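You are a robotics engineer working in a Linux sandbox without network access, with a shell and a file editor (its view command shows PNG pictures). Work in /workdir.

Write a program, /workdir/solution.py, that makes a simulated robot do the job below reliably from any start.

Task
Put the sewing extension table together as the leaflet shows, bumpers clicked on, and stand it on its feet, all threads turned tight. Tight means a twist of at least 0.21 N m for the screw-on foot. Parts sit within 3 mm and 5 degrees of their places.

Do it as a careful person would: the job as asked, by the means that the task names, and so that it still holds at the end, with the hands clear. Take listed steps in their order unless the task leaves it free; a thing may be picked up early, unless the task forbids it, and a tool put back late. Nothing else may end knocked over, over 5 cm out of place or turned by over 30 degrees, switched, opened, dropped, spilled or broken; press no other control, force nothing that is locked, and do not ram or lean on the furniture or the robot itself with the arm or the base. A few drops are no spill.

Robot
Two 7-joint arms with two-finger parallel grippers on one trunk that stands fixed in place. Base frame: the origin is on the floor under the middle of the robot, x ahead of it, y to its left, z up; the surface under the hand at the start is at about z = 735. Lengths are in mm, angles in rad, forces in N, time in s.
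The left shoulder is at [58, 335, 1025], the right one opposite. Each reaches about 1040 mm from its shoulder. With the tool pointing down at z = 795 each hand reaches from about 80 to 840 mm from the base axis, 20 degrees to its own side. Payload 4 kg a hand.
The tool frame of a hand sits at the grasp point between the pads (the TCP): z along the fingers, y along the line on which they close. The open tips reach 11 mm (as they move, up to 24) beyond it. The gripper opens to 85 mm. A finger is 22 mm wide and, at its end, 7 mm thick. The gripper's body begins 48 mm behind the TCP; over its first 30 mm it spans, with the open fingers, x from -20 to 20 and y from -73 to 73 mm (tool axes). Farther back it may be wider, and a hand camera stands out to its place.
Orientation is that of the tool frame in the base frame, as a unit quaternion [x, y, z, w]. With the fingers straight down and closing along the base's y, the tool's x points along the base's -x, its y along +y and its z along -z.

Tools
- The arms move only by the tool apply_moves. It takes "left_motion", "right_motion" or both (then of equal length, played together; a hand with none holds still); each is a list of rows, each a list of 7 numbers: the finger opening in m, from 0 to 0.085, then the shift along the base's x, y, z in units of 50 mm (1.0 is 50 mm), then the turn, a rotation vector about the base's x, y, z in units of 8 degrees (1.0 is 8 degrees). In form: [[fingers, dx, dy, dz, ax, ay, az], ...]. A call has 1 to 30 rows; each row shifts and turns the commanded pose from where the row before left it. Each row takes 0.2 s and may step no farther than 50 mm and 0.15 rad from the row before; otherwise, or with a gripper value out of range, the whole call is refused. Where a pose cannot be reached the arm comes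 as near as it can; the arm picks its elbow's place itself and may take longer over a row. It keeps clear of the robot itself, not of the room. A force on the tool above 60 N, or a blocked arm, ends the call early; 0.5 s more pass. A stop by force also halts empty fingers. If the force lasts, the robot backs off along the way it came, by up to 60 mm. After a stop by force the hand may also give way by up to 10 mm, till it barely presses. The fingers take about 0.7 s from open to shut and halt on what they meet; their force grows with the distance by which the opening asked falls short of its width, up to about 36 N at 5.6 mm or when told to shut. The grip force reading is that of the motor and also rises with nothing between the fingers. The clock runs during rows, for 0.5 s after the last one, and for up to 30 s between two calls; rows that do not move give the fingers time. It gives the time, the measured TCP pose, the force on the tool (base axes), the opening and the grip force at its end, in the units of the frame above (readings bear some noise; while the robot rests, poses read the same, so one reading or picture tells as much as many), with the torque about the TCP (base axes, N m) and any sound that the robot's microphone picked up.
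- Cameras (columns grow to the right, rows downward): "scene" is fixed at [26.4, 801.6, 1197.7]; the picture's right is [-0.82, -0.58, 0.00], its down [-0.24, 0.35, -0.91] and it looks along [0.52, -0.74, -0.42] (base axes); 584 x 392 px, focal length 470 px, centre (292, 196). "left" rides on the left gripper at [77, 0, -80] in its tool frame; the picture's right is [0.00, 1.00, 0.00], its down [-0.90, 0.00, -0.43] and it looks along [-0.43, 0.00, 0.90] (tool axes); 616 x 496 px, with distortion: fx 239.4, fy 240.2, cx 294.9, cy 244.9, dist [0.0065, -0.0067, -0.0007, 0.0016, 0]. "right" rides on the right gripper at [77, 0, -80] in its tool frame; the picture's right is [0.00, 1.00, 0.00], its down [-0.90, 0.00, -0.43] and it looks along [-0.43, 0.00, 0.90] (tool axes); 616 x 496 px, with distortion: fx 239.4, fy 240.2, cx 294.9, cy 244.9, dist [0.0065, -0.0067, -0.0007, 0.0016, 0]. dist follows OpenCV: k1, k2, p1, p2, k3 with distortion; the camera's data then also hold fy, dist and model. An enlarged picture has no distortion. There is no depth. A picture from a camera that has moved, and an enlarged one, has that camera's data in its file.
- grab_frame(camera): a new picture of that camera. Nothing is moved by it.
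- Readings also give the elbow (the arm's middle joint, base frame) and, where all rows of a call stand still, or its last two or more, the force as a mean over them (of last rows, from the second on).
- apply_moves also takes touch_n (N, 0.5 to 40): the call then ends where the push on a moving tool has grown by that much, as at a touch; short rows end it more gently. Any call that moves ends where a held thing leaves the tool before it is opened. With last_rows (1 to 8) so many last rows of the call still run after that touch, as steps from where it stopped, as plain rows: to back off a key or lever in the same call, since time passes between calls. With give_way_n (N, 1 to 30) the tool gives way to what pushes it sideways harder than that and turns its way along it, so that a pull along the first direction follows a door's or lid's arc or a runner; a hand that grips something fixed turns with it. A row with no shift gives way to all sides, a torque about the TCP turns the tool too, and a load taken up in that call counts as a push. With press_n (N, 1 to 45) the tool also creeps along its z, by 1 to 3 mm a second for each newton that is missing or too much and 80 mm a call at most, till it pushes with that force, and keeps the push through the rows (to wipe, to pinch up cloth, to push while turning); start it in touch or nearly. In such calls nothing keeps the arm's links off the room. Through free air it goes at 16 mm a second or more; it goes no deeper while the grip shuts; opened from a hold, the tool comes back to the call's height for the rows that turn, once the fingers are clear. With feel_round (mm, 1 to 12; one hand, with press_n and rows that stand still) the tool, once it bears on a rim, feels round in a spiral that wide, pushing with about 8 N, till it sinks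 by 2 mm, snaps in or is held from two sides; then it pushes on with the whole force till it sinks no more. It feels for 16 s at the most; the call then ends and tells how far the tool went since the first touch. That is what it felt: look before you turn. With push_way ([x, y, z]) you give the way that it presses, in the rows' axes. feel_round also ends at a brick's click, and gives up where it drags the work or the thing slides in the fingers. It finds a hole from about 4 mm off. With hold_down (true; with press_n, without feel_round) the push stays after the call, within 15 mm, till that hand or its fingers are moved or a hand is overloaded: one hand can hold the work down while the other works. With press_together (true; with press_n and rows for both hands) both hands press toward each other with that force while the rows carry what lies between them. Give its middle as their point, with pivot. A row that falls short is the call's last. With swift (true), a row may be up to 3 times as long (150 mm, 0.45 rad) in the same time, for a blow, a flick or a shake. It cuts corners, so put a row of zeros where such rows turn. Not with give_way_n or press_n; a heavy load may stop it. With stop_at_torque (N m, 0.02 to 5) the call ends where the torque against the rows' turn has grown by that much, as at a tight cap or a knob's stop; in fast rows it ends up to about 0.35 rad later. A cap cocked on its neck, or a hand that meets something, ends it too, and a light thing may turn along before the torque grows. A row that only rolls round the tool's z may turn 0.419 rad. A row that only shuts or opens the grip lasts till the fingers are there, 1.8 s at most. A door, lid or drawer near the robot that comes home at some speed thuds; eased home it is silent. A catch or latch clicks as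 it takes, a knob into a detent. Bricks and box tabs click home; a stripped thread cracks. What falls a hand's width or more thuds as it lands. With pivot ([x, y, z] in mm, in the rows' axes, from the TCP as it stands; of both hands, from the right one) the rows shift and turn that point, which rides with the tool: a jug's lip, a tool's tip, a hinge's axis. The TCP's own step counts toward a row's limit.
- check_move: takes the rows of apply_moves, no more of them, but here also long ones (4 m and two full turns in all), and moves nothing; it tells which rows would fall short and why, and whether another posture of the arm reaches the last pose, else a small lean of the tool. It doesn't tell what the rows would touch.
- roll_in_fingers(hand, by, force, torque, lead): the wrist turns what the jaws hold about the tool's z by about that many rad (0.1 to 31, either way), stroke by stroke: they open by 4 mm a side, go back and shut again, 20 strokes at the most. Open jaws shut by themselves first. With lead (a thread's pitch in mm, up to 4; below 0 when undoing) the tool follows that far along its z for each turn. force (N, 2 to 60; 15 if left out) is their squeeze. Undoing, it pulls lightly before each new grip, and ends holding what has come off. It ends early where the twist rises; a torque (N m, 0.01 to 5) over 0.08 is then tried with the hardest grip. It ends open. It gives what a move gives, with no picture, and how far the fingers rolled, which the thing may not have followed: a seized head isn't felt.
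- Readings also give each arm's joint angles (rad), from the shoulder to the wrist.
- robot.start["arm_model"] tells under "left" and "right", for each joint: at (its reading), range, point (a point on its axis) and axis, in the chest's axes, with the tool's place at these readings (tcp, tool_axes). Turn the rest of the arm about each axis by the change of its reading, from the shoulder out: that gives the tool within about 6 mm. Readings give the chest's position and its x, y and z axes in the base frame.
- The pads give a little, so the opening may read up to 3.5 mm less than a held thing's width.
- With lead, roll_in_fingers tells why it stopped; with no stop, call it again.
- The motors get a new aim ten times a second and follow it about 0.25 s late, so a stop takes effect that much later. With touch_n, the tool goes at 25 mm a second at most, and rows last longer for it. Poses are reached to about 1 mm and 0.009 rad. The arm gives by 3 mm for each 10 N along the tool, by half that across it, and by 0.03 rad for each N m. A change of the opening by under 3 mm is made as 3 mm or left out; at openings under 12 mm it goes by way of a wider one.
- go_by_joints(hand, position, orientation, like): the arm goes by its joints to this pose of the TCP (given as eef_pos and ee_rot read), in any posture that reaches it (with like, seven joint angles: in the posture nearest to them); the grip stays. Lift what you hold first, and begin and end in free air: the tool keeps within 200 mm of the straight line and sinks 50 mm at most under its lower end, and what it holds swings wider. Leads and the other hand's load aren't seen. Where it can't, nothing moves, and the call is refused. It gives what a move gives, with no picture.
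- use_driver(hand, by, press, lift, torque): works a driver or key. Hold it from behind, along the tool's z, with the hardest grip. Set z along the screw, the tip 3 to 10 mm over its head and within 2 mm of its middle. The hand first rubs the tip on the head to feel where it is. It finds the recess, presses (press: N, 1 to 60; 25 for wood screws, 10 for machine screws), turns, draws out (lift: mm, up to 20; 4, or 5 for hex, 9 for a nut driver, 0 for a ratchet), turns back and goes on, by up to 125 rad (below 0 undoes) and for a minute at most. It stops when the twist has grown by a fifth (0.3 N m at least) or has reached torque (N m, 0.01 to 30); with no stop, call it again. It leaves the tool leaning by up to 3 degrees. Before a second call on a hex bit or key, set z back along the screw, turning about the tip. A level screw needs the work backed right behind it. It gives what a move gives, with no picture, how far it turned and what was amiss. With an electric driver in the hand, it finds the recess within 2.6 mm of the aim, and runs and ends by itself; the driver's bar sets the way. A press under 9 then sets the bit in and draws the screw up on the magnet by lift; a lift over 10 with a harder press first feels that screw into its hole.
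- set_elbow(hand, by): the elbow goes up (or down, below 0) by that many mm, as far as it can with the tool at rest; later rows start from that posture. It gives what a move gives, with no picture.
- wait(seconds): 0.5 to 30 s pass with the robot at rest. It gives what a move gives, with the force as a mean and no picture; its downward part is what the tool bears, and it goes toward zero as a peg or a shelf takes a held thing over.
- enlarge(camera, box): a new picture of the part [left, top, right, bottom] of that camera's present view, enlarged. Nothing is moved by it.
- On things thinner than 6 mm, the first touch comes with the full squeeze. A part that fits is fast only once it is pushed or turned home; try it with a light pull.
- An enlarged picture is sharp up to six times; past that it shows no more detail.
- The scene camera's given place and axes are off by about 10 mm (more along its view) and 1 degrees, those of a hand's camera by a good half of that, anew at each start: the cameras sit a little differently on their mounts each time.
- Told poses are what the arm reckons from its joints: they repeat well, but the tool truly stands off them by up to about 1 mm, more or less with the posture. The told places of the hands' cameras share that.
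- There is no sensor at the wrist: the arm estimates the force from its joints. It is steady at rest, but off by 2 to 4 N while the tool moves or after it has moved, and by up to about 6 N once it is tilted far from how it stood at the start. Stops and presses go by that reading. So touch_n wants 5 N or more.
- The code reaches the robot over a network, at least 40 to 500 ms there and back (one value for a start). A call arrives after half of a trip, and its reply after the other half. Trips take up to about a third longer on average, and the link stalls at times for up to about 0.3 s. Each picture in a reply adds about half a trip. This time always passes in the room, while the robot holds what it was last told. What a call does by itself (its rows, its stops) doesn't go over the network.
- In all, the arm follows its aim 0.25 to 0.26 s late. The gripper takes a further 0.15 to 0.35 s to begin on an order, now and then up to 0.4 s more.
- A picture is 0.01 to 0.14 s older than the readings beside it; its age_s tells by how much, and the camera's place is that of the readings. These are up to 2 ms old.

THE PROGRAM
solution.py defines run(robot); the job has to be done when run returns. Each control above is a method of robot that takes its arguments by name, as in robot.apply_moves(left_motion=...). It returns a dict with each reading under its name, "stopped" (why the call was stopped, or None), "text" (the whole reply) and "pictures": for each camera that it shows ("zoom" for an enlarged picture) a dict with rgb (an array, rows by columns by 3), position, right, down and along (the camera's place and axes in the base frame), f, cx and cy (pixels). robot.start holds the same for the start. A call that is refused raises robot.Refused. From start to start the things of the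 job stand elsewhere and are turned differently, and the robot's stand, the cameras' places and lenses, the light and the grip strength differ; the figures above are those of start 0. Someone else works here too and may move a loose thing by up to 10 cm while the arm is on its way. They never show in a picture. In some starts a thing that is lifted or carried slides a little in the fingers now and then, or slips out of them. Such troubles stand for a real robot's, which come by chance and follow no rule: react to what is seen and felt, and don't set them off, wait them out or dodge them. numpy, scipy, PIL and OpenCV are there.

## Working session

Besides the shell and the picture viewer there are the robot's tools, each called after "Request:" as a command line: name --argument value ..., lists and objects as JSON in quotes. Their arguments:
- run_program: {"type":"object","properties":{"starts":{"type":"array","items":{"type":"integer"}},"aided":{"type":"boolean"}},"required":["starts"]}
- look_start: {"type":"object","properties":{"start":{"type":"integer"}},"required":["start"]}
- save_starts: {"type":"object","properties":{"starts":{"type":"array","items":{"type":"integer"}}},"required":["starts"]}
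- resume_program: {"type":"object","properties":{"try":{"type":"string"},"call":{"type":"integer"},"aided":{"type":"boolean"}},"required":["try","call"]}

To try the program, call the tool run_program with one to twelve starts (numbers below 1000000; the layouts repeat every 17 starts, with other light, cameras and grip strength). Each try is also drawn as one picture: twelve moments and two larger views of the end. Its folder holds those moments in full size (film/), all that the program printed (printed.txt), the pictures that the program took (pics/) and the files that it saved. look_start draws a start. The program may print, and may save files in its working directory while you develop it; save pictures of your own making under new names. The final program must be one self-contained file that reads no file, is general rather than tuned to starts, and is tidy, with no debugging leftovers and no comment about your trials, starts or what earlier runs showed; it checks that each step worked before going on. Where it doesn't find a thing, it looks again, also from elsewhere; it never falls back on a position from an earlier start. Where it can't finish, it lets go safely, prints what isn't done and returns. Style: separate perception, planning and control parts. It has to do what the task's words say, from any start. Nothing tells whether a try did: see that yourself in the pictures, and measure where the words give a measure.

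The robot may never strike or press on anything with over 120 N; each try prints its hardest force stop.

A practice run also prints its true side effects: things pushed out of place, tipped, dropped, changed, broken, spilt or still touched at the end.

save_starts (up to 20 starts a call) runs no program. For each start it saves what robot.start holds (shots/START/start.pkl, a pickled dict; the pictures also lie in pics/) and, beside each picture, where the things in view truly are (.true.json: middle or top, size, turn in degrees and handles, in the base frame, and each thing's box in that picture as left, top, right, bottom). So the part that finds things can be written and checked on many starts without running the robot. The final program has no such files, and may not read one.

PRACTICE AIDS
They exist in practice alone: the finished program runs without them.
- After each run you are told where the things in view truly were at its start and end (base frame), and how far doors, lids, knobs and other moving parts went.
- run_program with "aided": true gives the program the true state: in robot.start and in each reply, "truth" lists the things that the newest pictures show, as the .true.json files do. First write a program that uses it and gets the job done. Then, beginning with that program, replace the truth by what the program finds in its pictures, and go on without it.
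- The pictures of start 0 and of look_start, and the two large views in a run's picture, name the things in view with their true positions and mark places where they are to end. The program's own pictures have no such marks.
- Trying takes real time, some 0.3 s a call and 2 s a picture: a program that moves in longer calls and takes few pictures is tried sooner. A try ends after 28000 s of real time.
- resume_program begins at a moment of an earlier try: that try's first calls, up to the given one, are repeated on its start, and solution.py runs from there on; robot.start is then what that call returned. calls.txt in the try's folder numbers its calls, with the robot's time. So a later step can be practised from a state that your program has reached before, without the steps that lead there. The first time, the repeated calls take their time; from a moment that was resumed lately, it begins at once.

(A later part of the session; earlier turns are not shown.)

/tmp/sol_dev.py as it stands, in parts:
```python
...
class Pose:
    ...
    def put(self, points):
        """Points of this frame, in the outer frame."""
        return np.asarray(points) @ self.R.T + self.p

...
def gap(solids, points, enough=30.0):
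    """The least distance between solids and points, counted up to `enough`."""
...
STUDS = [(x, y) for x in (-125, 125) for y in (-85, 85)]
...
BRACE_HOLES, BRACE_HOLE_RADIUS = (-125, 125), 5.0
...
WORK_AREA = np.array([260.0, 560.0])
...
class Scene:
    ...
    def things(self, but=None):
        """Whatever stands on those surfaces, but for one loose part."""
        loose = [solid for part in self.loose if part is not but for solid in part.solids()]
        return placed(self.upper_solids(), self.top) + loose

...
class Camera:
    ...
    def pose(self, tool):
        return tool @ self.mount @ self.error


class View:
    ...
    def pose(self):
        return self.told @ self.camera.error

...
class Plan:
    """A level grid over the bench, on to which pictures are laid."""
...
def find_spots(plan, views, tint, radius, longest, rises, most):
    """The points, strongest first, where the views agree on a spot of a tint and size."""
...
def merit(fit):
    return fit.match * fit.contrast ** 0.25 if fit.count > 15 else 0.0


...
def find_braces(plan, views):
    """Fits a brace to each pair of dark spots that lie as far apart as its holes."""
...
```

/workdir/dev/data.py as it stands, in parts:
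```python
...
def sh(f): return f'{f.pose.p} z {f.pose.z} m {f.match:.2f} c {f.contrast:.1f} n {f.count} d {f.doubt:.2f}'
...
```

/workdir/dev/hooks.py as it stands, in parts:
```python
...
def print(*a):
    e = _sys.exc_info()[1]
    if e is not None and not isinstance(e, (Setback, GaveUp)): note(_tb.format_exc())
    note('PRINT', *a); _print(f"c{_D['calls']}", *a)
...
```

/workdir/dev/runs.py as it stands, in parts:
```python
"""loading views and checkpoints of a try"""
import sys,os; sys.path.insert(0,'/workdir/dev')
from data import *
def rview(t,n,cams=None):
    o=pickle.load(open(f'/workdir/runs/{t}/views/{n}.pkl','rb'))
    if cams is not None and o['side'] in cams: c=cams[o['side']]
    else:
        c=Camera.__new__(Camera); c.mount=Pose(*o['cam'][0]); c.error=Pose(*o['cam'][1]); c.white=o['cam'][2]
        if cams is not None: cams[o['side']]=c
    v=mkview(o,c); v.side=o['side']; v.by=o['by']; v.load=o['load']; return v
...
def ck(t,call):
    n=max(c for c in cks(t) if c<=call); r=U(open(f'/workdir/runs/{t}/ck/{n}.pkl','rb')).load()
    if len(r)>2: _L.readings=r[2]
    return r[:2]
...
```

```bash
cd /workdir; cat dev/src/44_handling.py
```

```text
# ======================================================================================
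# Control: handling parts
# ======================================================================================

HOVER = 5.0         # between a part and the tip of its stud or pin, while it is lined up
LINED_UP = 0.6      # how far it may then be off to the side
ENTERED = 3.5       # how far it has to sink before it counts as being on
SEATED = 6.0        # how far above its seat a part may be let go
MOST_SLIDE = {BUMPER: 1.5, BRACE: 3.0, LEG: 1.5, FOOT: 1.8}
PROBES = np.vstack([np.zeros((2, 3)), 0.7 * circle(4), 1.5 * circle(7)])
IN_HAND = (3, 0.3, 3, 0.003, 0.1, 0.003)


def go_above(scene, arm, tool):
    above = carry_pose(scene, tool, arm.skin())
    now = arm.pose
    if length(above.p - now.p) > 40 or length(turn_of(above.R @ now.R.T)) > 0.3:
        travel(scene, arm, above)
    elif arm.move(above):
        raise Setback(f"the {arm.side} hand was stopped on its way")


def descend(arm, tool, gentle=6.0):
    """Goes down to a pose, feeling its way, the last of it slowly. Gives how far above it the tool ends."""
    now = arm.pose
    turning = tool.shifted(Z * min(gentle, max(now.p[2] - tool.p[2], 0)))
    arm.play(arm.rows(now, turning, pace=20) + arm.rows(turning, tool, pace=1.6), touch_n=TOUCH)
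    return arm.pose.p[2] - tool.p[2]


def look_at_load(arm):
    """The held part's pose in the tool frame, as the hand's camera shows it."""
    part = arm.load.grip.part
    view = arm.look() if arm.load.part.kind is BRACE else arm.look(arm.pose.put(part.p), 34)
    fit = locate_load(arm.load.part.kind, part, view, IN_HAND)
    note("in hand", fit)
    return fit.pose


def holds(arm):
    return abs(arm.opening - arm.load.grip.width + 1) < 4


def let_go(scene, arm, opening):
    arm.set_fingers(opening)
    if arm.load:
        scene.held.remove(arm.load.part.kind)
    arm.load = None


def take(scene, transfer):
    arm, part, grip = transfer.arm, transfer.part, transfer.grip
    get_ready(scene, arm, grip.opening)
    go_above(scene, arm, grip.tool)
    if descend(arm, grip.tool, gentle=3) > 1.5:
        raise Setback(f"the fingers met something on their way to the {part.kind.name}")
    missed_by = arm.look().tool.take(grip.tool.p)
    grip.part = grip.part.shifted(missed_by * (1, 0, 1))
    arm.set_fingers(0)
    arm.load = transfer
    scene.loose.remove(part)
    scene.held.append(part.kind)
    note("taken", missed_by, arm.opening)
    if not holds(arm):
        let_go(scene, arm, grip.opening)
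        raise Setback(f"the fingers missed the {part.kind.name}")
    transfer.first_sight = look_at_load(arm)
    rise(scene, arm)


def push(scene, nudge):
    arm = nudge.arm
    get_ready(scene, arm, 0)
    go_above(scene, arm, nudge.start)
    if descend(arm, nudge.start, gentle=3) < 1.5:
        arm.shift(nudge.shift, pace=3, touch_n=TOUCH)
        arm.shift(-3 * unit(nudge.shift))
    rise(scene, arm)


def check_load(arm):
    """Makes sure that the part is still in the fingers. One that has slid is no longer fitted directly."""
    transfer = arm.load
    kind = transfer.part.kind
    if not holds(arm):
        raise Setback(f"the {kind.name} slipped out of the fingers")
    if transfer.direct:
        slide = apparent_shift(kind, arm.camera, transfer.first_sight, look_at_load(arm))
        note("slide", slide)
        if slide > MOST_SLIDE[kind]:
            transfer.direct = False
            raise Setback(f"the {kind.name} slid in the fingers")


def set_down(scene, arm):
    transfer = arm.load
    kind, tool = transfer.part.kind, plan_setting_down(scene, transfer)
    if tool is None:
        raise Setback(f"no room to set the {kind.name} down")
    transfer.direct = False
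    go_above(scene, arm, tool)
    check_load(arm)
    if descend(arm, tool.shifted(-4 * Z), gentle=12) > 20:
        raise Setback(f"the {kind.name} met something on its way down")
    pose = tool @ transfer.grip.part
    let_go(scene, arm, transfer.grip.opening)
    if kind.reversible and abs(pose.z[2]) > 0.9:
        pose = Pose(pose.p, axes(Z, pose.x))
    scene.loose.append(Part(kind, pose))
    rise(scene, arm)


def line_up(scene, arm, facing):
    """Brings the held part just above the tip of its stud or pin. Gives the tool's pose at the seat."""
    seat, grip = arm.load.seat, arm.load.grip
    lift = (seat.approach + HOVER) * Z
    if descend(arm, seated_tool(scene, seat, scene.top.R @ facing, grip.part).shifted(lift), gentle=0) > 2:
        raise Setback(f"the {seat.kind.name} met something above its seat")
    points = grip.part.put(seat.kind.skin)
    for _ in range(4):
        tool = glance_at_top(scene, arm)
        seated = seated_tool(scene, seat, scene.top.R @ facing, grip.part)
        miss = length(level(seated.put(points) - tool.put(points))).max()
        note("line up", miss, seated.p + lift - tool.p)
        if miss < LINED_UP:
            break
        arm.play(arm.rows(tool, seated.at_height(tool.p[2])))
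    return seated


def lower(arm, height, pace, touch):
    """Goes straight down to a height, or till it touches."""
    arm.play(arm.rows(arm.pose, arm.pose.at_height(height), pace), touch_n=touch)
    return arm.pose.p[2]


def feel_on(arm, aim, sinks):
    """Feels round a pose till the held part sinks that far below it. Gives whether it did."""
    for count, probe in enumerate(PROBES):
        if count:
            arm.move(arm.pose.at_height(aim.p[2] + 3))
            arm.move(aim.shifted(probe + 3 * Z))
        depth = aim.p[2] - lower(arm, aim.p[2] - 6, 1.5, TOUCH)
        note("probe", probe, depth, arm.pose.p - aim.p)
        if depth > sinks:
            return True
    return False


def slip_on(arm, seat, seated):
    """Lowers the held part on to its seat, as far as it goes without being driven. Gives whether it got there."""
    if not feel_on(arm, seated.shifted(seat.approach * Z), -2.5 if seat.kind is FOOT else ENTERED):
        return False
    if seat.kind is FOOT:       # its thread stops it at the very tip
        return True
    height = seated.p[2]
    for touch in (TOUCH, TOUCH, 2 * TOUCH):
        if arm.pose.p[2] > height + SEATED and lower(arm, height + 3, 20, touch) > height + 2 * SEATED:
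            feel_on(arm, seated.at_height(arm.pose.p[2]), ENTERED)      # it has caught on the stud's shoulder
        elif lower(arm, height - 2, 1.3, touch) < height + SEATED:
            return True
    return False


def mount(scene, arm):
    """Puts the held part on its seat, and makes sure that it sits there."""
    transfer = arm.load
    seat, tool = transfer.seat, plan_mounting(scene, transfer)
    if tool is None:
        transfer.direct = False
        raise Setback(f"the {arm.side} hand cannot put the {seat.kind.name} on its seat")
    facing = (tool @ transfer.grip.part).x @ scene.top.R
    go_above(scene, arm, tool)
    sight_top(scene, arm)
    seated = line_up(scene, arm, facing)
    check_load(arm)
    arm.link.sounds.clear()
    if not (slip_on(arm, seat, seated) and holds(arm)):
        raise Setback(f"the {seat.kind.name} did not go on")
    note("slip on", arm.pose.p - seated.p, arm.reading("ft_force"))
    if seat.kind is FOOT:
        start_thread(scene, arm, seat)
    let_go(scene, arm, transfer.grip.opening)
    seat.filled, seat.presses = True, 0
    if seat.kind is BUMPER:
        click_on(scene, arm, seat)
    leave_seat(scene, arm, seat)


def leave_seat(scene, arm, seat):
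    """Lifts the hand off a fitted part, and makes sure that the part has stayed."""
    rise(scene, arm)
    if not check_seat(scene, arm, seat):
        seat.filled = False
        raise Setback(f"the {seat.kind.name} does not show on its seat")


def has_clicked(arm):
    return any("snap" in sound or "click" in sound for sound in arm.link.sounds)


def click_on(scene, arm, seat):
    """Presses the bumper under the hand with the shut fingers, harder each time, till it clicks."""
    tool = arm.pose.at_height(scene.top.p[2] + BUMPER.height + tip_reach(0))
    if not has_clicked(arm):
        arm.move(tool.shifted((BUMPER.drive + 6) * Z))
        arm.set_fingers(0)
        descend(arm, tool.shifted(-3 * Z), gentle=12)
    for force in (25, 35, 45):
        if not has_clicked(arm):
            arm.play([arm.row()] * 10, press_n=force)
            note("press", force, arm.pose.p - tool.p, arm.reading("ft_force"))
    if not has_clicked(arm):
        arm.shift(-20 * Z, pace=2)
        note("shove", arm.pose.p - tool.p, arm.reading("ft_force"))
    seat.home, seat.presses = has_clicked(arm), seat.presses + 1


def press_again(scene, arms, seat):
    """Goes back to a bumper that sits on its pin without having clicked."""
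    arm, facing = plan_pressing(scene, arms, seat)
    if arm is None:
        raise Setback("no hand can reach the bumper")
    get_ready(scene, arm, BUMPER.width + 2 * SLACKS[0])
    go_above(scene, arm, over_bumper(scene, seat, facing))
    sight_top(scene, arm)
    if descend(arm, over_bumper(scene, seat, facing), gentle=0) > 2:
        raise Setback("the fingers met something on their way to a bumper")
    arm.link.sounds.clear()
    click_on(scene, arm, seat)
    leave_seat(scene, arm, seat)
```

```bash
cd /workdir; cat dev/src/35_lookouts.py; tail -25 runs/027_start208/printed.txt; cat dev/do_refind.py
```

```text
# ======================================================================================
# Planning: where to look from
# ======================================================================================

NEAREST_LOOKOUT = 245.0     # to the robot's trunk


def roomy_posture(router, pose):
    """The arm's joint angles in a pose, if it has room there; otherwise None."""
    joints = router.arm.chain.reach(pose)
    return joints if joints is not None and router.room(joints) > 20 else None


def survey_poses(scene, arm, middle, span):
    """Poses in two rows, `span` before and behind the middle, from which a camera covers its half of the work area."""
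    side, router = np.sign(arm.chain.shoulder[1]), Router(scene, arm)
    near = max(-span, NEAREST_LOOKOUT - middle[0])
    places = [(near, 405, 12), (span, 405, 12), (span, 205, 0), (near, 205, 0), (near, 5, 0), (span, 5, 0)]
    poses = [downward(middle + (x, side * y, 0), -side * Y).turned(side * lean * DEG * X) for x, y, lean in places]
    return [pose for pose in poses if roomy_posture(router, pose) is not None]


def calibration_poses(scene, arm):
    """Poses that show the top from many sides, in the order of the wrist's roll."""
    router, options = Router(scene, arm), []
    for facing, lean in itertools.product(circle(12), (0 * X, X, -X, Y, -Y)):
        frame = axes(-Z, facing) @ turn(20 * DEG * lean)
        pose = Pose(scene.top.p - frame @ (265 * unit(Z - 0.12 * X) + arm.camera.mount.p), frame)
        joints = roomy_posture(router, pose)
        if joints is not None:
            options.append((pose, joints))
    chosen = options[len(options) // 2:][:1]
    while len(chosen) < min(8, len(options)):
        chosen.append(max(options, key=lambda new: min(
            length(new[0].x - old.x) + 2.5 * length(new[0].z - old.z) for old, _ in chosen)))
    return [pose for pose, _ in sorted(chosen, key=lambda option: option[1][6])]


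def plan_lookouts(scene, arm, transfer):
    """Three poses in a row that show a loose part from close by; None if there are none."""
    part, berths, options = transfer.part, Berths(scene, arm), []
    above = level(part.pose.p) + (scene.clear_height() + tip_reach(30)) * Z
    inward = unit(level(arm.chain.shoulder - above)) * np.sign(length(level(arm.chain.shoulder - above)) - EASY_RADIUS)
    grip_facing = unit(np.cross(Z, transfer.grip.tool.y))
    for angle, pull in itertools.product(np.arange(12) * 30 * DEG, (0, 30, 60, 90)):
        middle = downward(above + pull * inward, turn(angle * Z) @ grip_facing)
        seen = middle.take(part.pose.p)
        if -10 < seen[0] < 100:
            options.append((min(angle, 2 * np.pi - angle) + pull / 40, middle))
    for width, (_, middle) in itertools.product((60, 25), sorted(options, key=lambda option: option[0])):
        poses = [middle.shifted(shift * middle.y) for shift in (width, -width, 0)]
        postures = [berths.posture(pose) for pose in poses]
        if (all(berths.cost(pose, transfer.grip.opening) < np.inf for pose in poses)
                and np.ptp(postures, axis=0).max() < 1):
            return poses
    return None
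Trying again: no brace was found that a hand can take.
Trying again: no brace was found that a hand can take.
Trying again: no brace was found that a hand can take.
Trying again: no brace was found that a hand can take.
Trying again: no brace was found that a hand can take.
Trying again: no brace was found that a hand can take.
Trying again: no brace was found that a hand can take.
Trying again: no brace was found that a hand can take.
Trying again: no brace was found that a hand can take.
Trying again: no brace was found that a hand can take.
Trying again: no brace was found that a hand can take.
Trying again: no brace was found that a hand can take.
Trying again: no brace was found that a hand can take.
Trying again: no brace was found that a hand can take.
Trying again: no brace was found that a hand can take.
Trying again: no brace was found that a hand can take.
Trying again: no brace was found that a hand can take.
Trying again: no brace was found that a hand can take.
Trying again: no brace was found that a hand can take.
Trying again: no brace was found that a hand can take.
Trying again: no brace was found that a hand can take.
Trying again: no brace was found that a hand can take.
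Trying again: no brace was found that a hand can take.
Giving up: too many setbacks, the last being that no brace was found that a hand can take.
Not done: a brace is not fitted; a leg is not fitted; a leg is not fitted; a leg is not fitted; a leg is not fitted; a foot is not fitted; a foot is not fitted; a foot is not fitted; a foot is not fitted; the table does not stand on its feet.
L = arms[0].link
for arm in arms:
    arm.load = None
    arm.asked_opening = min(arm.opening, FULLY_OPEN)
    arm.camera = Camera(L.call('grab_frame', camera=arm.side)['pictures'][arm.side], arm.pose)
for i in (0, 1): scene.seats[i].filled = scene.seats[i].home = True
scene.seats[3].filled = True
scene.held = []
find_workplace(scene, arms)
checkpoint(scene, arms)
```

```bash
cd /workdir; cat > /tmp/e1.py <<'EOF'
import sys; sys.path.insert(0,'/workdir/dev')
from runs import *
t='028_start208'
scene,arms=ck(t,247)
cams={a.side:a.camera for a in arms}
views=[rview(t,n,cams) for n in range(12)]
plan=Plan(scene.board,WORK_AREA,2.0)
t0=time.time(); fits=find_braces(plan,views); print('flat',time.time()-t0)
for f in sorted(fits,key=merit,reverse=True)[:6]: print(round(merit(f),2),sh(f),f.pose.x, gap(scene.things(),f.pose.p[None]))
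for rises in (np.arange(-1,85,5),np.arange(18,85,5)):
    t0=time.time(); spots=find_spots(plan,views,'dark',BRACE_HOLE_RADIUS,10,rises,100); print(time.time()-t0,len(spots))
    for i,s in enumerate(spots):
        if abs(s[0]-416)<25 and (abs(s[1]-86-122)<25 or abs(s[1]-86+122)<25): print(i,s)
print(scene.top.put([(x,y,62) for x,y in STUDS]))
EOF
python3 /tmp/e1.py
```

```text
flat 1.5169525146484375
0.7 [722.14 230.45 738.76] z [ 0.03 -0.04  1.  ] m 0.50 c 3.7 n 427 d 0.63 [ 0.12 -0.99 -0.04] 3.5707078835084998
0.61 [723.81  87.63 736.47] z [-0.15 -0.06  0.99] m 0.54 c 1.6 n 582 d 0.50 [-0.12  0.99  0.04] -3.9774618967261746
0.59 [725.84  69.79 742.72] z [0.11 0.03 0.99] m 0.49 c 2.1 n 504 d 0.55 [-0.12  0.99 -0.01] 2.808751487154928
0.5 [713.06 229.29 742.85] z [ 0.17 -0.01  0.99] m 0.44 c 1.6 n 382 d 0.70 [ 0.04 -1.   -0.02] 0.884065122575322
0.48 [713.75 213.67 743.89] z [ 0.18 -0.02  0.98] m 0.42 c 1.6 n 372 d 0.64 [ 0.05 -1.   -0.03] -1.7787772470581786
0.43 [717.83 157.64 745.28] z [ 0.19 -0.02  0.98] m 0.40 c 1.3 n 386 d 0.65 [ 0.05 -1.   -0.03] 1.9307229498046823
2.66965913772583 100
12 [418.98 -37.01 757.56]
22 [411.68 205.18 817.56]
28 [405.14 -28.74 762.56]
41 [405.99 221.29 747.56]
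91 [433.33 -19.28 757.56]
1.856513500213623 100
9 [418.98 -37.01 761.56]
18 [411.68 205.18 816.56]
22 [405.14 -28.74 761.56]
65 [405.99 221.29 761.56]
[[407.56 221.56 811.06]
 [577.52 217.79 811.06]
 [402.01 -28.38 811.06]
 [571.97 -32.15 811.06]]
```

```bash
cd /workdir; cat dev/hooks.py; grep -l "slipped" runs/*/printed.txt | while read f; do echo $f $(grep slipped $f | sed 's/Trying again: the //; s/ slipped out of the fingers.//' | tr '\n' ' '); done
```

```text
# ---- development hooks (never in the final file)
import pickle, time as _time, os as _os, sys as _sys, json as _json, traceback as _tb
np.set_printoptions(precision=2, suppress=True, linewidth=220)
_D = dict(link=None, calls=0, views=[], ck=0, t0=_time.time())
def _fmt(x):
    if isinstance(x, Fit): return f'<{x.pose.p} tilt {turn_of(axes(x.pose.z*np.sign(x.pose.z[2]),X))[:2]/DEG} m{x.match:.2f} c{x.contrast:.1f} n{x.count} d{x.doubt:.2f}>'
    if isinstance(x, Pose): return f'P{x.p} z{x.z} yaw {np.arctan2(x.x[1],x.x[0])/DEG:.2f}'
    if isinstance(x, (float, np.floating)): return f'{x:.2f}'
    return str(x)
def note(*a):
    t = _D['link'].readings.get('t', 0) if _D['link'] else 0
    with open('log.txt', 'a') as f: f.write(f"{_time.time()-_D['t0']:5.0f} {t:6.1f} c{_D['calls']} v{len(_D['views'])} " + ' '.join(map(_fmt, a)) + '\n')
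_print = print
def print(*a):
    e = _sys.exc_info()[1]
    if e is not None and not isinstance(e, (Setback, GaveUp)): note(_tb.format_exc())
    note('PRINT', *a); _print(f"c{_D['calls']}", *a)
_call = Link.call
def _hcall(self, name, **k):
    _D['link'] = self
    _D['calls'] += 1
    r = _call(self, name, **k)
    if r.get('stopped'): note('  stopped', name, r['stopped'][:110])
    tx = r.get('text', '')
    for line in tx.split('\n'):
        if 'heard' in line or 'short' in line: note('  text', line[:200])
    return r
Link.call = _hcall
_look = Arm.look
def _hlook(self, *a):
    v = _look(self, *a); c = self.camera
    _os.makedirs('views', exist_ok=True)
    pickle.dump(dict(rgb=cv2.imencode('.jpg', v.rgb, [cv2.IMWRITE_JPEG_QUALITY, 97, cv2.IMWRITE_JPEG_SAMPLING_FACTOR, cv2.IMWRITE_JPEG_SAMPLING_FACTOR_444])[1], lens=vars(v.lens), told=(v.told.p, v.told.R), opening=v.opening, side=self.side,
                     other=(v.other_hand[0].p, v.other_hand[0].R, v.other_hand[1]), cam=((c.mount.p, c.mount.R), (c.error.p, c.error.R), c.white), by=_sys._getframe(1).f_code.co_name,
                     load=self.load and (self.load.part.kind.name, self.load.grip.part.p, self.load.grip.part.R)), open(f"views/{len(_D['views'])}.pkl", 'wb'))
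    _D['views'].append(0)
    return v
Arm.look = _hlook
class _P(pickle.Pickler):
    def persistent_id(s, o):
        if isinstance(o, Kind): return 'K' + o.name
        if isinstance(o, Link): return 'L'
        if isinstance(o, type) and globals().get(o.__name__) is o: return 'C' + o.__name__
class _U(pickle.Unpickler):
    def persistent_load(s, i):
        if i == 'L': return _D['link']
        return globals()[i[1:]] if i[0] == 'C' else {k.name: k for k in KINDS}[i[1:]]
def checkpoint(scene, arms):
    _os.makedirs('ck', exist_ok=True)
    _P(open(f"ck/{_D['calls']}.pkl", 'wb')).dump((scene, arms, {k: v for k, v in _D["link"].readings.items() if k != "pictures"}))
    note('CHECKPOINT', ''.join('x' if s.home else 'o' if s.filled else '.' for s in scene.seats))
def _wrap(name, show):
    f = globals()[name]
    def g(*a, **k):
        r = f(*a, **k); note(name, *show(r, *a)); return r
    globals()[name] = g
def _tr(t): return ['None'] if t is None else [t.arm.side, t.part.kind.name, t.part.pose, 'direct' if t.direct else 'shift', t.seat.pose.p, 'tool', t.grip.tool, f'slack {t.grip.slack}']
_wrap('plan_next', lambda r, *a: _tr(r))
_wrap('examine', lambda r, s, p, v: [r, 'moved', None if r is None else r.p - p.pose.p])
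_wrap('closed_end', lambda r, *a: [r])
_wrap('calibrate', lambda r, c, *a: [r, c.error.p, turn_of(c.error.R) / DEG])
_wrap('list_loose_parts', lambda r, s, v: [f'{p.kind.name}{p.pose.p.round()}' for p in s.loose])
_wrap('find_leaflet', lambda r, *a: [r and r.pose, r and r.half])
MOST_SETBACKS = 12
def tru(arm):
    if not _D.get('aided'): return ''
    r=_call(arm.link,'grab_frame',camera=arm.side); out=[]; _D['calls'] += 1
    for t in r.get('truth') or []:
        c=t['centre']
        if 'foot' in t['name'] and length(level(np.array(c,float)-arm.pose.p))<30: out.append(f"foot {c} {t['yaw']}")
        if 'table top' in t['name']: out.append(f"top {c[:2]} {t['yaw']}")
    return ' '.join(out)
_run = run
def run(robot):
    _D['aided'] = 'truth' in robot.start
    try:
        if 'arm_model' in robot.start and not robot.start.get('t'): return _run(robot)
        cfg = _json.load(open('/workdir/dev/resume.json'))
        _D['link'] = Link(robot); _D['calls'] = cfg['call']; _D['aided'] = cfg.get('aided')
        scene, arms, _ = _U(open(f"/workdir/runs/{cfg['try']}/ck/{cfg.get('ck', cfg['call'])}.pkl", 'rb')).load()
        if cfg.get('do'): globals().update(scene=scene, arms=arms, robot=robot); exec(open(cfg['do']).read(), globals()); return
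        try: finish(scene, arms)
        except (GaveUp, Setback) as e: print('Not done:', e)
    except Exception:
        note(_tb.format_exc()); raise
    finally: note('END')
runs/012_start9/printed.txt c531 Looking again: the brace c634 Looking again: the brace c948 Looking again: the brace
runs/013_start9/printed.txt c383 leg
runs/021_start42/printed.txt c192 brace
runs/021_start49/printed.txt c249 leg
runs/023_start61/printed.txt c251 leg c565 foot
```

```bash
cd /workdir; cat dev/src/40_arms.py; cat dev/build.py; cat dev/ed.py
```

```text
# ======================================================================================
# Control: the arms
# ======================================================================================

SHIFT_UNIT, TURN_UNIT, MOST_ROWS = 50.0, 8 * DEG, 30
TOUCH = 8.0


class Link:
    """The robot's calls, its newest readings and what it has heard."""

    def __init__(self, robot):
        self.robot, self.readings, self.sounds = robot, robot.start, []

    def call(self, name, **arguments):
        try:
            reply = getattr(self.robot, name)(**arguments)
        except self.robot.Refused as refusal:
            raise Refusal(f"the robot refused {name}: {refusal}") from None
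        if "left_eef_pos" in reply:
            self.readings = reply
        self.sounds += [line for line in reply["text"].splitlines() if line.startswith("heard")]
        return reply


class Arm:
    """One arm with its hand and camera."""

    def __init__(self, link, side):
        self.link, self.side, self.other = link, side, None
        self.chain = Chain(link.readings, side)
        self.camera = Camera(link.readings["pictures"][side], self.pose)
        self.asked_opening = min(self.opening, FULLY_OPEN)
        self.load = None    # the transfer under way

    def reading(self, name):
        return np.array(self.link.readings[f"{self.side}_{name}"], float)

    @property
    def pose(self):
        return Pose(self.reading("eef_pos"), Rotation.from_quat(self.reading("ee_rot")).as_matrix())

    @property
    def joints(self):
        return self.reading("joint angles")

    @property
    def opening(self):
        return float(self.reading("opening"))

    def skin(self):
        """Points on the hand and its load, in the tool frame."""
        points = hand_skin(self.opening)
        return points if self.load is None else np.vstack([points, self.load.grip.part.put(self.load.part.kind.skin)])

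    def row(self, shift=np.zeros(3), vector=np.zeros(3)):
        return [self.asked_opening / 1000, *map(float, shift / SHIFT_UNIT), *map(float, vector / TURN_UNIT)]

    def rows(self, start, end, pace=40.0, turn_pace=0.1):
        shift, vector = end.p - start.p, turn_of(end.R @ start.R.T)
        count = int(max(length(shift) / pace, length(vector) / turn_pace)) + 1
        return [self.row(shift / count, vector / count)] * count

    def play(self, rows, **options):
        """Runs rows of motion. Gives the reason if they were stopped."""
        for first in range(0, len(rows), MOST_ROWS):
            motion = {f"{self.side}_motion": rows[first:first + MOST_ROWS]}
            stopped = self.link.call("apply_moves", **motion, **options)["stopped"]
            if stopped:
                return stopped
        return None

    def move(self, pose, pace=40.0, **options):
        """Goes straight to a pose."""
        return self.play(self.rows(self.pose, pose, pace), **options)

    def shift(self, shift, pace=40.0, **options):
        return self.move(self.pose.shifted(shift), pace, **options)

    def set_fingers(self, opening):
        opening = float(np.clip(opening, 0, FULLY_OPEN))
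        if opening != self.asked_opening:
            self.asked_opening = opening
            self.play([self.row()])

    def swing_to(self, joints, pose=None):
        """Goes by the joints to a posture, or else straight to its pose. Gives the reason if it was stopped."""
        pose = pose or self.chain.forward(joints)[0]
        try:
            return self.link.call("go_by_joints", hand=self.side, position=pose.p.tolist(), like=joints.tolist(),
                                  orientation=Rotation.from_matrix(pose.R).as_quat().tolist())["stopped"]
        except Refusal:
            note("REFUSED", self.joints, joints)
            if abs(joints - self.joints).max() < 0.3:
                return self.move(pose)
            return self.swing_to((self.joints + joints) / 2) or self.swing_to(joints, pose)

    def look(self, point=None, radius=None):
        """A picture: the whole view, or an enlargement of a ball about a point."""
        if point is None:
            picture = self.link.call("grab_frame", camera=self.side)["pictures"][self.side]
            self.camera.note(picture, self.pose)
        else:
            lens, seen = self.camera.lens, self.camera.pose(self.pose).take(point)
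            ring = lens.project(seen + radius * circle(8) @ axes(seen, X).T)
            half = np.clip(np.ptp(ring, axis=0) / 2, lens.size / 12, lens.size / 2)
            centre = np.clip(ring.mean(axis=0), half, lens.size - half)
            box = [*map(float, centre - half), *map(float, centre + half)]
            picture = self.link.call("enlarge", camera=self.side, box=box)["pictures"]["zoom"]
        return View(picture, self.camera, self.opening, (self.other.pose, self.other.opening))


def make_arms(robot):
    link = Link(robot)
    left, right = Arm(link, "left"), Arm(link, "right")
    left.other, right.other = right, left
    return left, right


def rise(scene, arm):
    above = carry_pose(scene, arm.pose, arm.skin())
    if above.p[2] > arm.pose.p[2] + 15:
        arm.move(above, pace=25)


def travel(scene, arm, pose):
    """Takes the tool through free air to a pose at or above carrying height."""
    goal = arm.chain.reach(pose)
    if goal is None:
        raise Setback(f"the {arm.side} hand cannot reach there")
    route = Router(scene, arm).route(arm.joints, goal)
    if route is None:
        raise Setback(f"no free way for the {arm.side} hand")
    for joints in route:
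        stopped = arm.swing_to(joints, pose if joints is goal else None)
        if stopped:
            raise Setback(f"the {arm.side} hand was stopped on its way: {stopped}")


def park(scene, arm):
    pose = park_pose(scene, arm)
    if length(arm.pose.p - pose.p) > 20:
        rise(scene, arm)
        travel(scene, arm, pose)


def get_ready(scene, arm, opening):
    """Takes the other hand out of the way, lifts this one and sets its fingers."""
    park(scene, arm.other)
    rise(scene, arm)
    arm.set_fingers(opening)
"""build.py [devmodule...]  -> solution.py (with the named dev modules appended)"""
import sys,glob,os
def source(extra=()):
    files=sorted(glob.glob('/workdir/dev/src/*.py'))+[f'/workdir/dev/{e}.py' for e in extra]
    return '\n\n\n'.join(open(f).read().strip('\n') for f in files)+'\n'
def load(extra=()):
    import types
    src=source(extra); open('/tmp/sol_dev.py','w').write(src)
    m=types.ModuleType('solution'); m.__file__='/tmp/sol_dev.py'; sys.modules['solution']=m
    exec(compile(src,'/tmp/sol_dev.py','exec'),m.__dict__); return m
if __name__=='__main__':
    src=source(sys.argv[1:]); compile(src,'solution.py','exec'); open('/workdir/solution.py','w').write(src); print(len(src.split('\n')),'lines')
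def sub(f,a,b,n=1):
    p='/workdir/dev/src/'+f; s=open(p).read(); assert s.count(a)>=1,(f,a); open(p,'w').write(s.replace(a,b,n))
def redef(f,name,new):
    """replace a top-level def/class (with its decorators)"""
    import ast
    p='/workdir/dev/src/'+f; s=open(p).read(); L=s.split('\n')
    n=[x for x in ast.parse(s).body if getattr(x,'name',None)==name][0]
    a=min([n.lineno]+[d.lineno for d in n.decorator_list])-1; b=n.end_lineno
    new=new.strip('\n').split('\n') if new else []
    open(p,'w').write('\n'.join(L[:a]+new+L[b+(0 if new else 2):]))
```

```bash
cd /workdir; cat dev/src/10_geometry.py | sed -n 1,200p; grep -n "def carry_pose" -A22 dev/src/30_routes.py; grep -n "slipped" -B14 -A10 runs/021_start42/log.txt | cut -c1-200 | head -50
```

```text
# ======================================================================================
# Models: geometry
# ======================================================================================

X, Y, Z = np.eye(3)
DEG = np.pi / 180


def length(vectors):
    return np.sqrt(np.sum(np.square(vectors), axis=-1))


def unit(vectors):
    return vectors / np.maximum(length(vectors), 1e-12)[..., None]


def level(vector):
    """The horizontal part of a vector."""
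    return vector * (X + Y)


def heading(angle):
    """Horizontal unit vectors at the given angles from x."""
    return np.stack([np.cos(angle), np.sin(angle), np.zeros_like(angle)], axis=-1)


def circle(count):
    return heading(np.arange(count) * 2 * np.pi / count)


def turn(vector):
    """The rotation matrix of a rotation vector."""
    return cv2.Rodrigues(np.asarray(vector, float))[0]


def turn_of(matrix):
    """The rotation vector of a rotation matrix."""
    return Rotation.from_matrix(matrix).as_rotvec()


def angle_between(a, b):
    return np.arctan2(length(np.cross(a, b)), np.dot(a, b))


def swing(a, b):
    """The shortest rotation vector that takes direction a to direction b."""
    return unit(np.cross(a, b)) * angle_between(a, b)


def axes(z, x):
    """Right-handed axes with this z, and with an x as near to the given one as can be."""
    z = unit(z)
    y = unit(np.cross(z, x))
    return np.column_stack([np.cross(y, z), y, z])


class Pose:
    """A frame: origin p and axes R (as columns) in an outer frame."""

    def __init__(self, p=(0, 0, 0), R=np.eye(3)):
        self.p, self.R = np.array(p, float), np.array(R, float)
        self.x, self.y, self.z = self.R.T

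    def __matmul__(self, other):
        return Pose(self.put(other.p), self.R @ other.R)

    def inverse(self):
        return Pose(-self.p @ self.R, self.R.T)

    def put(self, points):
        """Points of this frame, in the outer frame."""
        return np.asarray(points) @ self.R.T + self.p

    def take(self, points):
        """Points of the outer frame, in this frame."""
        return (points - self.p) @ self.R

    def shifted(self, shift):
        return Pose(self.p + shift, self.R)

    def at_height(self, height):
        return self.shifted(Z * (height - self.p[2]))

    def turned(self, vector, about=None):
        """Turned by a rotation vector of the outer frame, about a point or the own origin."""
        about, matrix = self.p if about is None else about, turn(vector)
        return Pose(about + matrix @ (self.p - about), matrix @ self.R)


def spread(low, high, step):
    """Evenly spaced values from low to high, at most a step apart."""
    return np.linspace(low, high, int(np.ceil((high - low) / step)) + 1)


def crossing(start, ray, half):
    """The range of t in which start + t * ray lies between -half and half."""
    ray = np.where(abs(ray) < 1e-9, 1e-9, ray)
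    a, b = (-half - start) / ray, (half - start) / ray
    return np.minimum(a, b), np.maximum(a, b)


class Solid:
    """A convex body that is centred on its pose and reaches `half` along each axis."""

    def __init__(self, pose, half):
        self.pose, self.half = pose, np.array(half, float)

    def moved(self, pose):
        return type(self)(pose @ self.pose, self.half)

    def distance(self, points):
        """How far the points lie outside the body; below zero inside it."""
        excess = self.excess(self.pose.take(points))
        return length(np.maximum(excess, 0)) + np.minimum(excess.max(axis=-1), 0)

    def hides(self, eye, points, margin):
        """Which points the body, grown by a margin, hides from the eye."""
        start = self.pose.take(eye)
        enter, leave = self.passage(start, self.pose.take(points) - start, self.half + margin)
        return np.maximum(enter, 0) < np.minimum(leave, 1)

    def skin(self, step):
        """Points all over the surface."""
        grid = np.stack(np.meshgrid(*[spread(-h, h, step) for h in self.half]), axis=-1).reshape(-1, 3)
        return self.pose.put(self.wrap(grid[(abs(grid) > self.half - 1e-6).any(axis=1)]))


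class Box(Solid):
    @staticmethod
    def spanning(x, y, z):
        ends = np.array([x, y, z], float)
        return Box(Pose(ends.mean(axis=1)), np.ptp(ends, axis=1) / 2)

    def excess(self, points):
        return abs(points) - self.half

    def passage(self, start, rays, half):
        enter, leave = crossing(start, rays, half)
        return enter.max(axis=-1), leave.min(axis=-1)

    def wrap(self, points):
        return points


class Cylinder(Solid):
    @staticmethod
    def spanning(radius, z, x=0, y=0):
        return Cylinder(Pose((x, y, np.mean(z))), (radius, radius, np.ptp(z) / 2))

    def excess(self, points):
        return np.stack([length(points[..., :2]), abs(points[..., 2])], axis=-1) - self.half[1:]

    def passage(self, start, rays, half):
        pace = np.maximum(length(rays[..., :2]), 1e-9)
        nearest = -(rays[..., :2] @ start[:2]) / pace ** 2
        miss = length(start[:2] + nearest[..., None] * rays[..., :2])
        chord = np.sqrt(np.maximum(half[0] ** 2 - miss ** 2, 0)) / pace
        enter, leave = crossing(start[2], rays[..., 2], half[2])
        return np.maximum(enter, nearest - chord), np.minimum(leave, nearest + chord)

    def wrap(self, points):
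        flat = level(points)
        return points - flat + unit(flat) * abs(flat).max(axis=1, keepdims=True)


def placed(solids, pose):
    return [solid.moved(pose) for solid in solids]


def hidden(solids, eye, points, margin):
    """Which points any of the solids hides from the eye."""
    result = np.zeros(points.shape[:-1], bool)
    for solid in solids:
        result |= solid.hides(eye, points, margin)
    return result


def gap(solids, points, enough=30.0):
    """The least distance between solids and points, counted up to `enough`."""
    centre = (points.min(axis=0) + points.max(axis=0)) / 2
    radius = length(points - centre).max()
    for solid in solids:
        if solid.distance(centre) - radius < enough:
            enough = min(enough, solid.distance(points).min())
    return enough
24:def carry_pose(scene, pose, skin):
25-    """The pose straight above a given one in which hand and load clear all that stands about."""
26-    if scene.board is None:
27-        return pose
28-    lowest = pose.put(skin)[:, 2].min()
29-    return pose.shifted(Z * max(0.0, scene.clear_height() - lowest))
30-
31-
32-def arm_gap(arm, joints, other_joints):
33-    """The room between the two arms, hands and cameras included."""
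34-    def balls(chain, posture):
35-        hand = chain.forward(posture)[0].put([(0, 0, -20), (0, 30, -75), (0, -30, -75), (0, 0, -140),
36-                                              (55, 0, -108), (35, 0, -180)])
37-        return np.vstack([chain.bones(posture), hand])
38-    mine, theirs = balls(arm.chain, joints), balls(arm.other.chain, other_joints)
39-    return length(mine[:, None] - theirs).min() - 2 * ARM_RADIUS
40-
41-
42-class Router:
43-    """Finds ways through free air for one arm, with what it holds."""
44-
45-    def __init__(self, scene, arm):
46-        self.scene, self.arm = scene, arm
62-  369  337.8 c175 v70 examine P[382.82 300.58 747.96] z[-0.  0.  1.] yaw -5.10 moved [ 0.14  0.29 -0.34]
63-  374  345.7 c179 v71 taken [-0.02 -0.43 -0.49] 22.00
64-  375  345.7 c180 v72 in hand <[28.03 -0.06 21.04] tilt [-0.    0.25] m1.00 c18.9 n92 d2.06>
65-  377  347.2 c181 v72   stopped apply_moves stopped in row 4 (left hand): the held thing left the tool; the commanded pose is now the measured one
66-  377  347.2 c181 v72 CHECKPOINT xx..........
67-  385  355.8 c183 v73 top <[460.    43.07 749.83] tilt [-0. -0.] m1.00 c18.0 n230 d0.20> [-0.01  0.37  0.37] -0.09
68-  388  358.2 c185 v74 top <[459.94  43.23 749.87] tilt [-0. -0.] m1.00 c17.0 n205 d0.19> [-0.06  0.16  0.04] 0.02
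69-  388  358.2 c185 v74 line up 1.32 [0.87 0.47 0.14]
70-  389  359.3 c187 v75 top <[459.75  43.22 750.17] tilt [-0. -0.] m1.00 c15.9 n206 d0.19> [-0.19 -0.    0.3 ] -0.01
71-  389  359.3 c187 v75 line up 1.03 [-0.26  0.24  0.07]
72-  391  360.3 c189 v76 top <[459.89  43.21 749.97] tilt [-0. -0.] m1.00 c16.4 n203 d0.19> [ 0.14 -0.02 -0.2 ] 0.01
73-  391  360.3 c189 v76 line up 0.93 [-0.2  -0.46 -0.03]
74-  392  361.4 c191 v77 top <[459.93  43.14 750.01] tilt [-0. -0.] m1.00 c16.2 n206 d0.19> [ 0.05 -0.06  0.03] -0.01
75-  392  361.4 c191 v77 line up 1.29 [-0.23  0.77  0.01]
76:  393  362.5 c192 v77 PRINT Trying again: the brace slipped out of the fingers.
77-  427  405.3 c222 v89 top <[459.98  42.76 749.96] tilt [0. 0.] m0.99 c20.1 n1908 d0.15> [ 0.04 -0.38 -0.04] 0.04
78-  438  405.3 c222 v89 list_loose_parts leg[ 478. -276.  768.] leg[333. 417. 768.] leg[ 260. -200.  768.] leg[400. 254. 768.] brace[ 379. -106.  748.] brace[382. 301. 749.] foot[513. 533. 745.] foot
79-  438  405.3 c222 v89 CHECKPOINT xx..........
80-  438  405.3 c222 v89 plan_next left brace P[381.86 300.64 748.77] z[0.   0.01 1.  ] yaw -5.78 direct [  0. -85.   4.] tool P[352.01 303.66 770.27] z[ 0.  0. -1.] yaw -5.78 slack 8.0
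81-  454  429.3 c229 v92 examine P[381.63 300.9  748.01] z[0. 0. 1.] yaw -5.86 moved [-0.23  0.26 -0.76]
82-  460  436.8 c233 v93 taken [0.04 0.81 0.15] 22.00
83-  461  436.8 c234 v94 in hand <[29.75  0.15 21.58] tilt [ 0.   -0.01] m1.00 c15.8 n90 d2.16>
84-  463  438.8 c235 v94 CHECKPOINT xx..........
85-  473  447.4 c237 v95 top <[459.78  43.38 750.  ] tilt [-0. -0.] m1.00 c17.8 n226 d0.21> [-0.2   0.62  0.49] -0.06
86-  475  449.8 c239 v96 top <[459.87  43.27 749.93] tilt [-0. -0.] m1.00 c16.7 n199 d0.21> [ 0.09 -0.11 -0.08] 0.02
```

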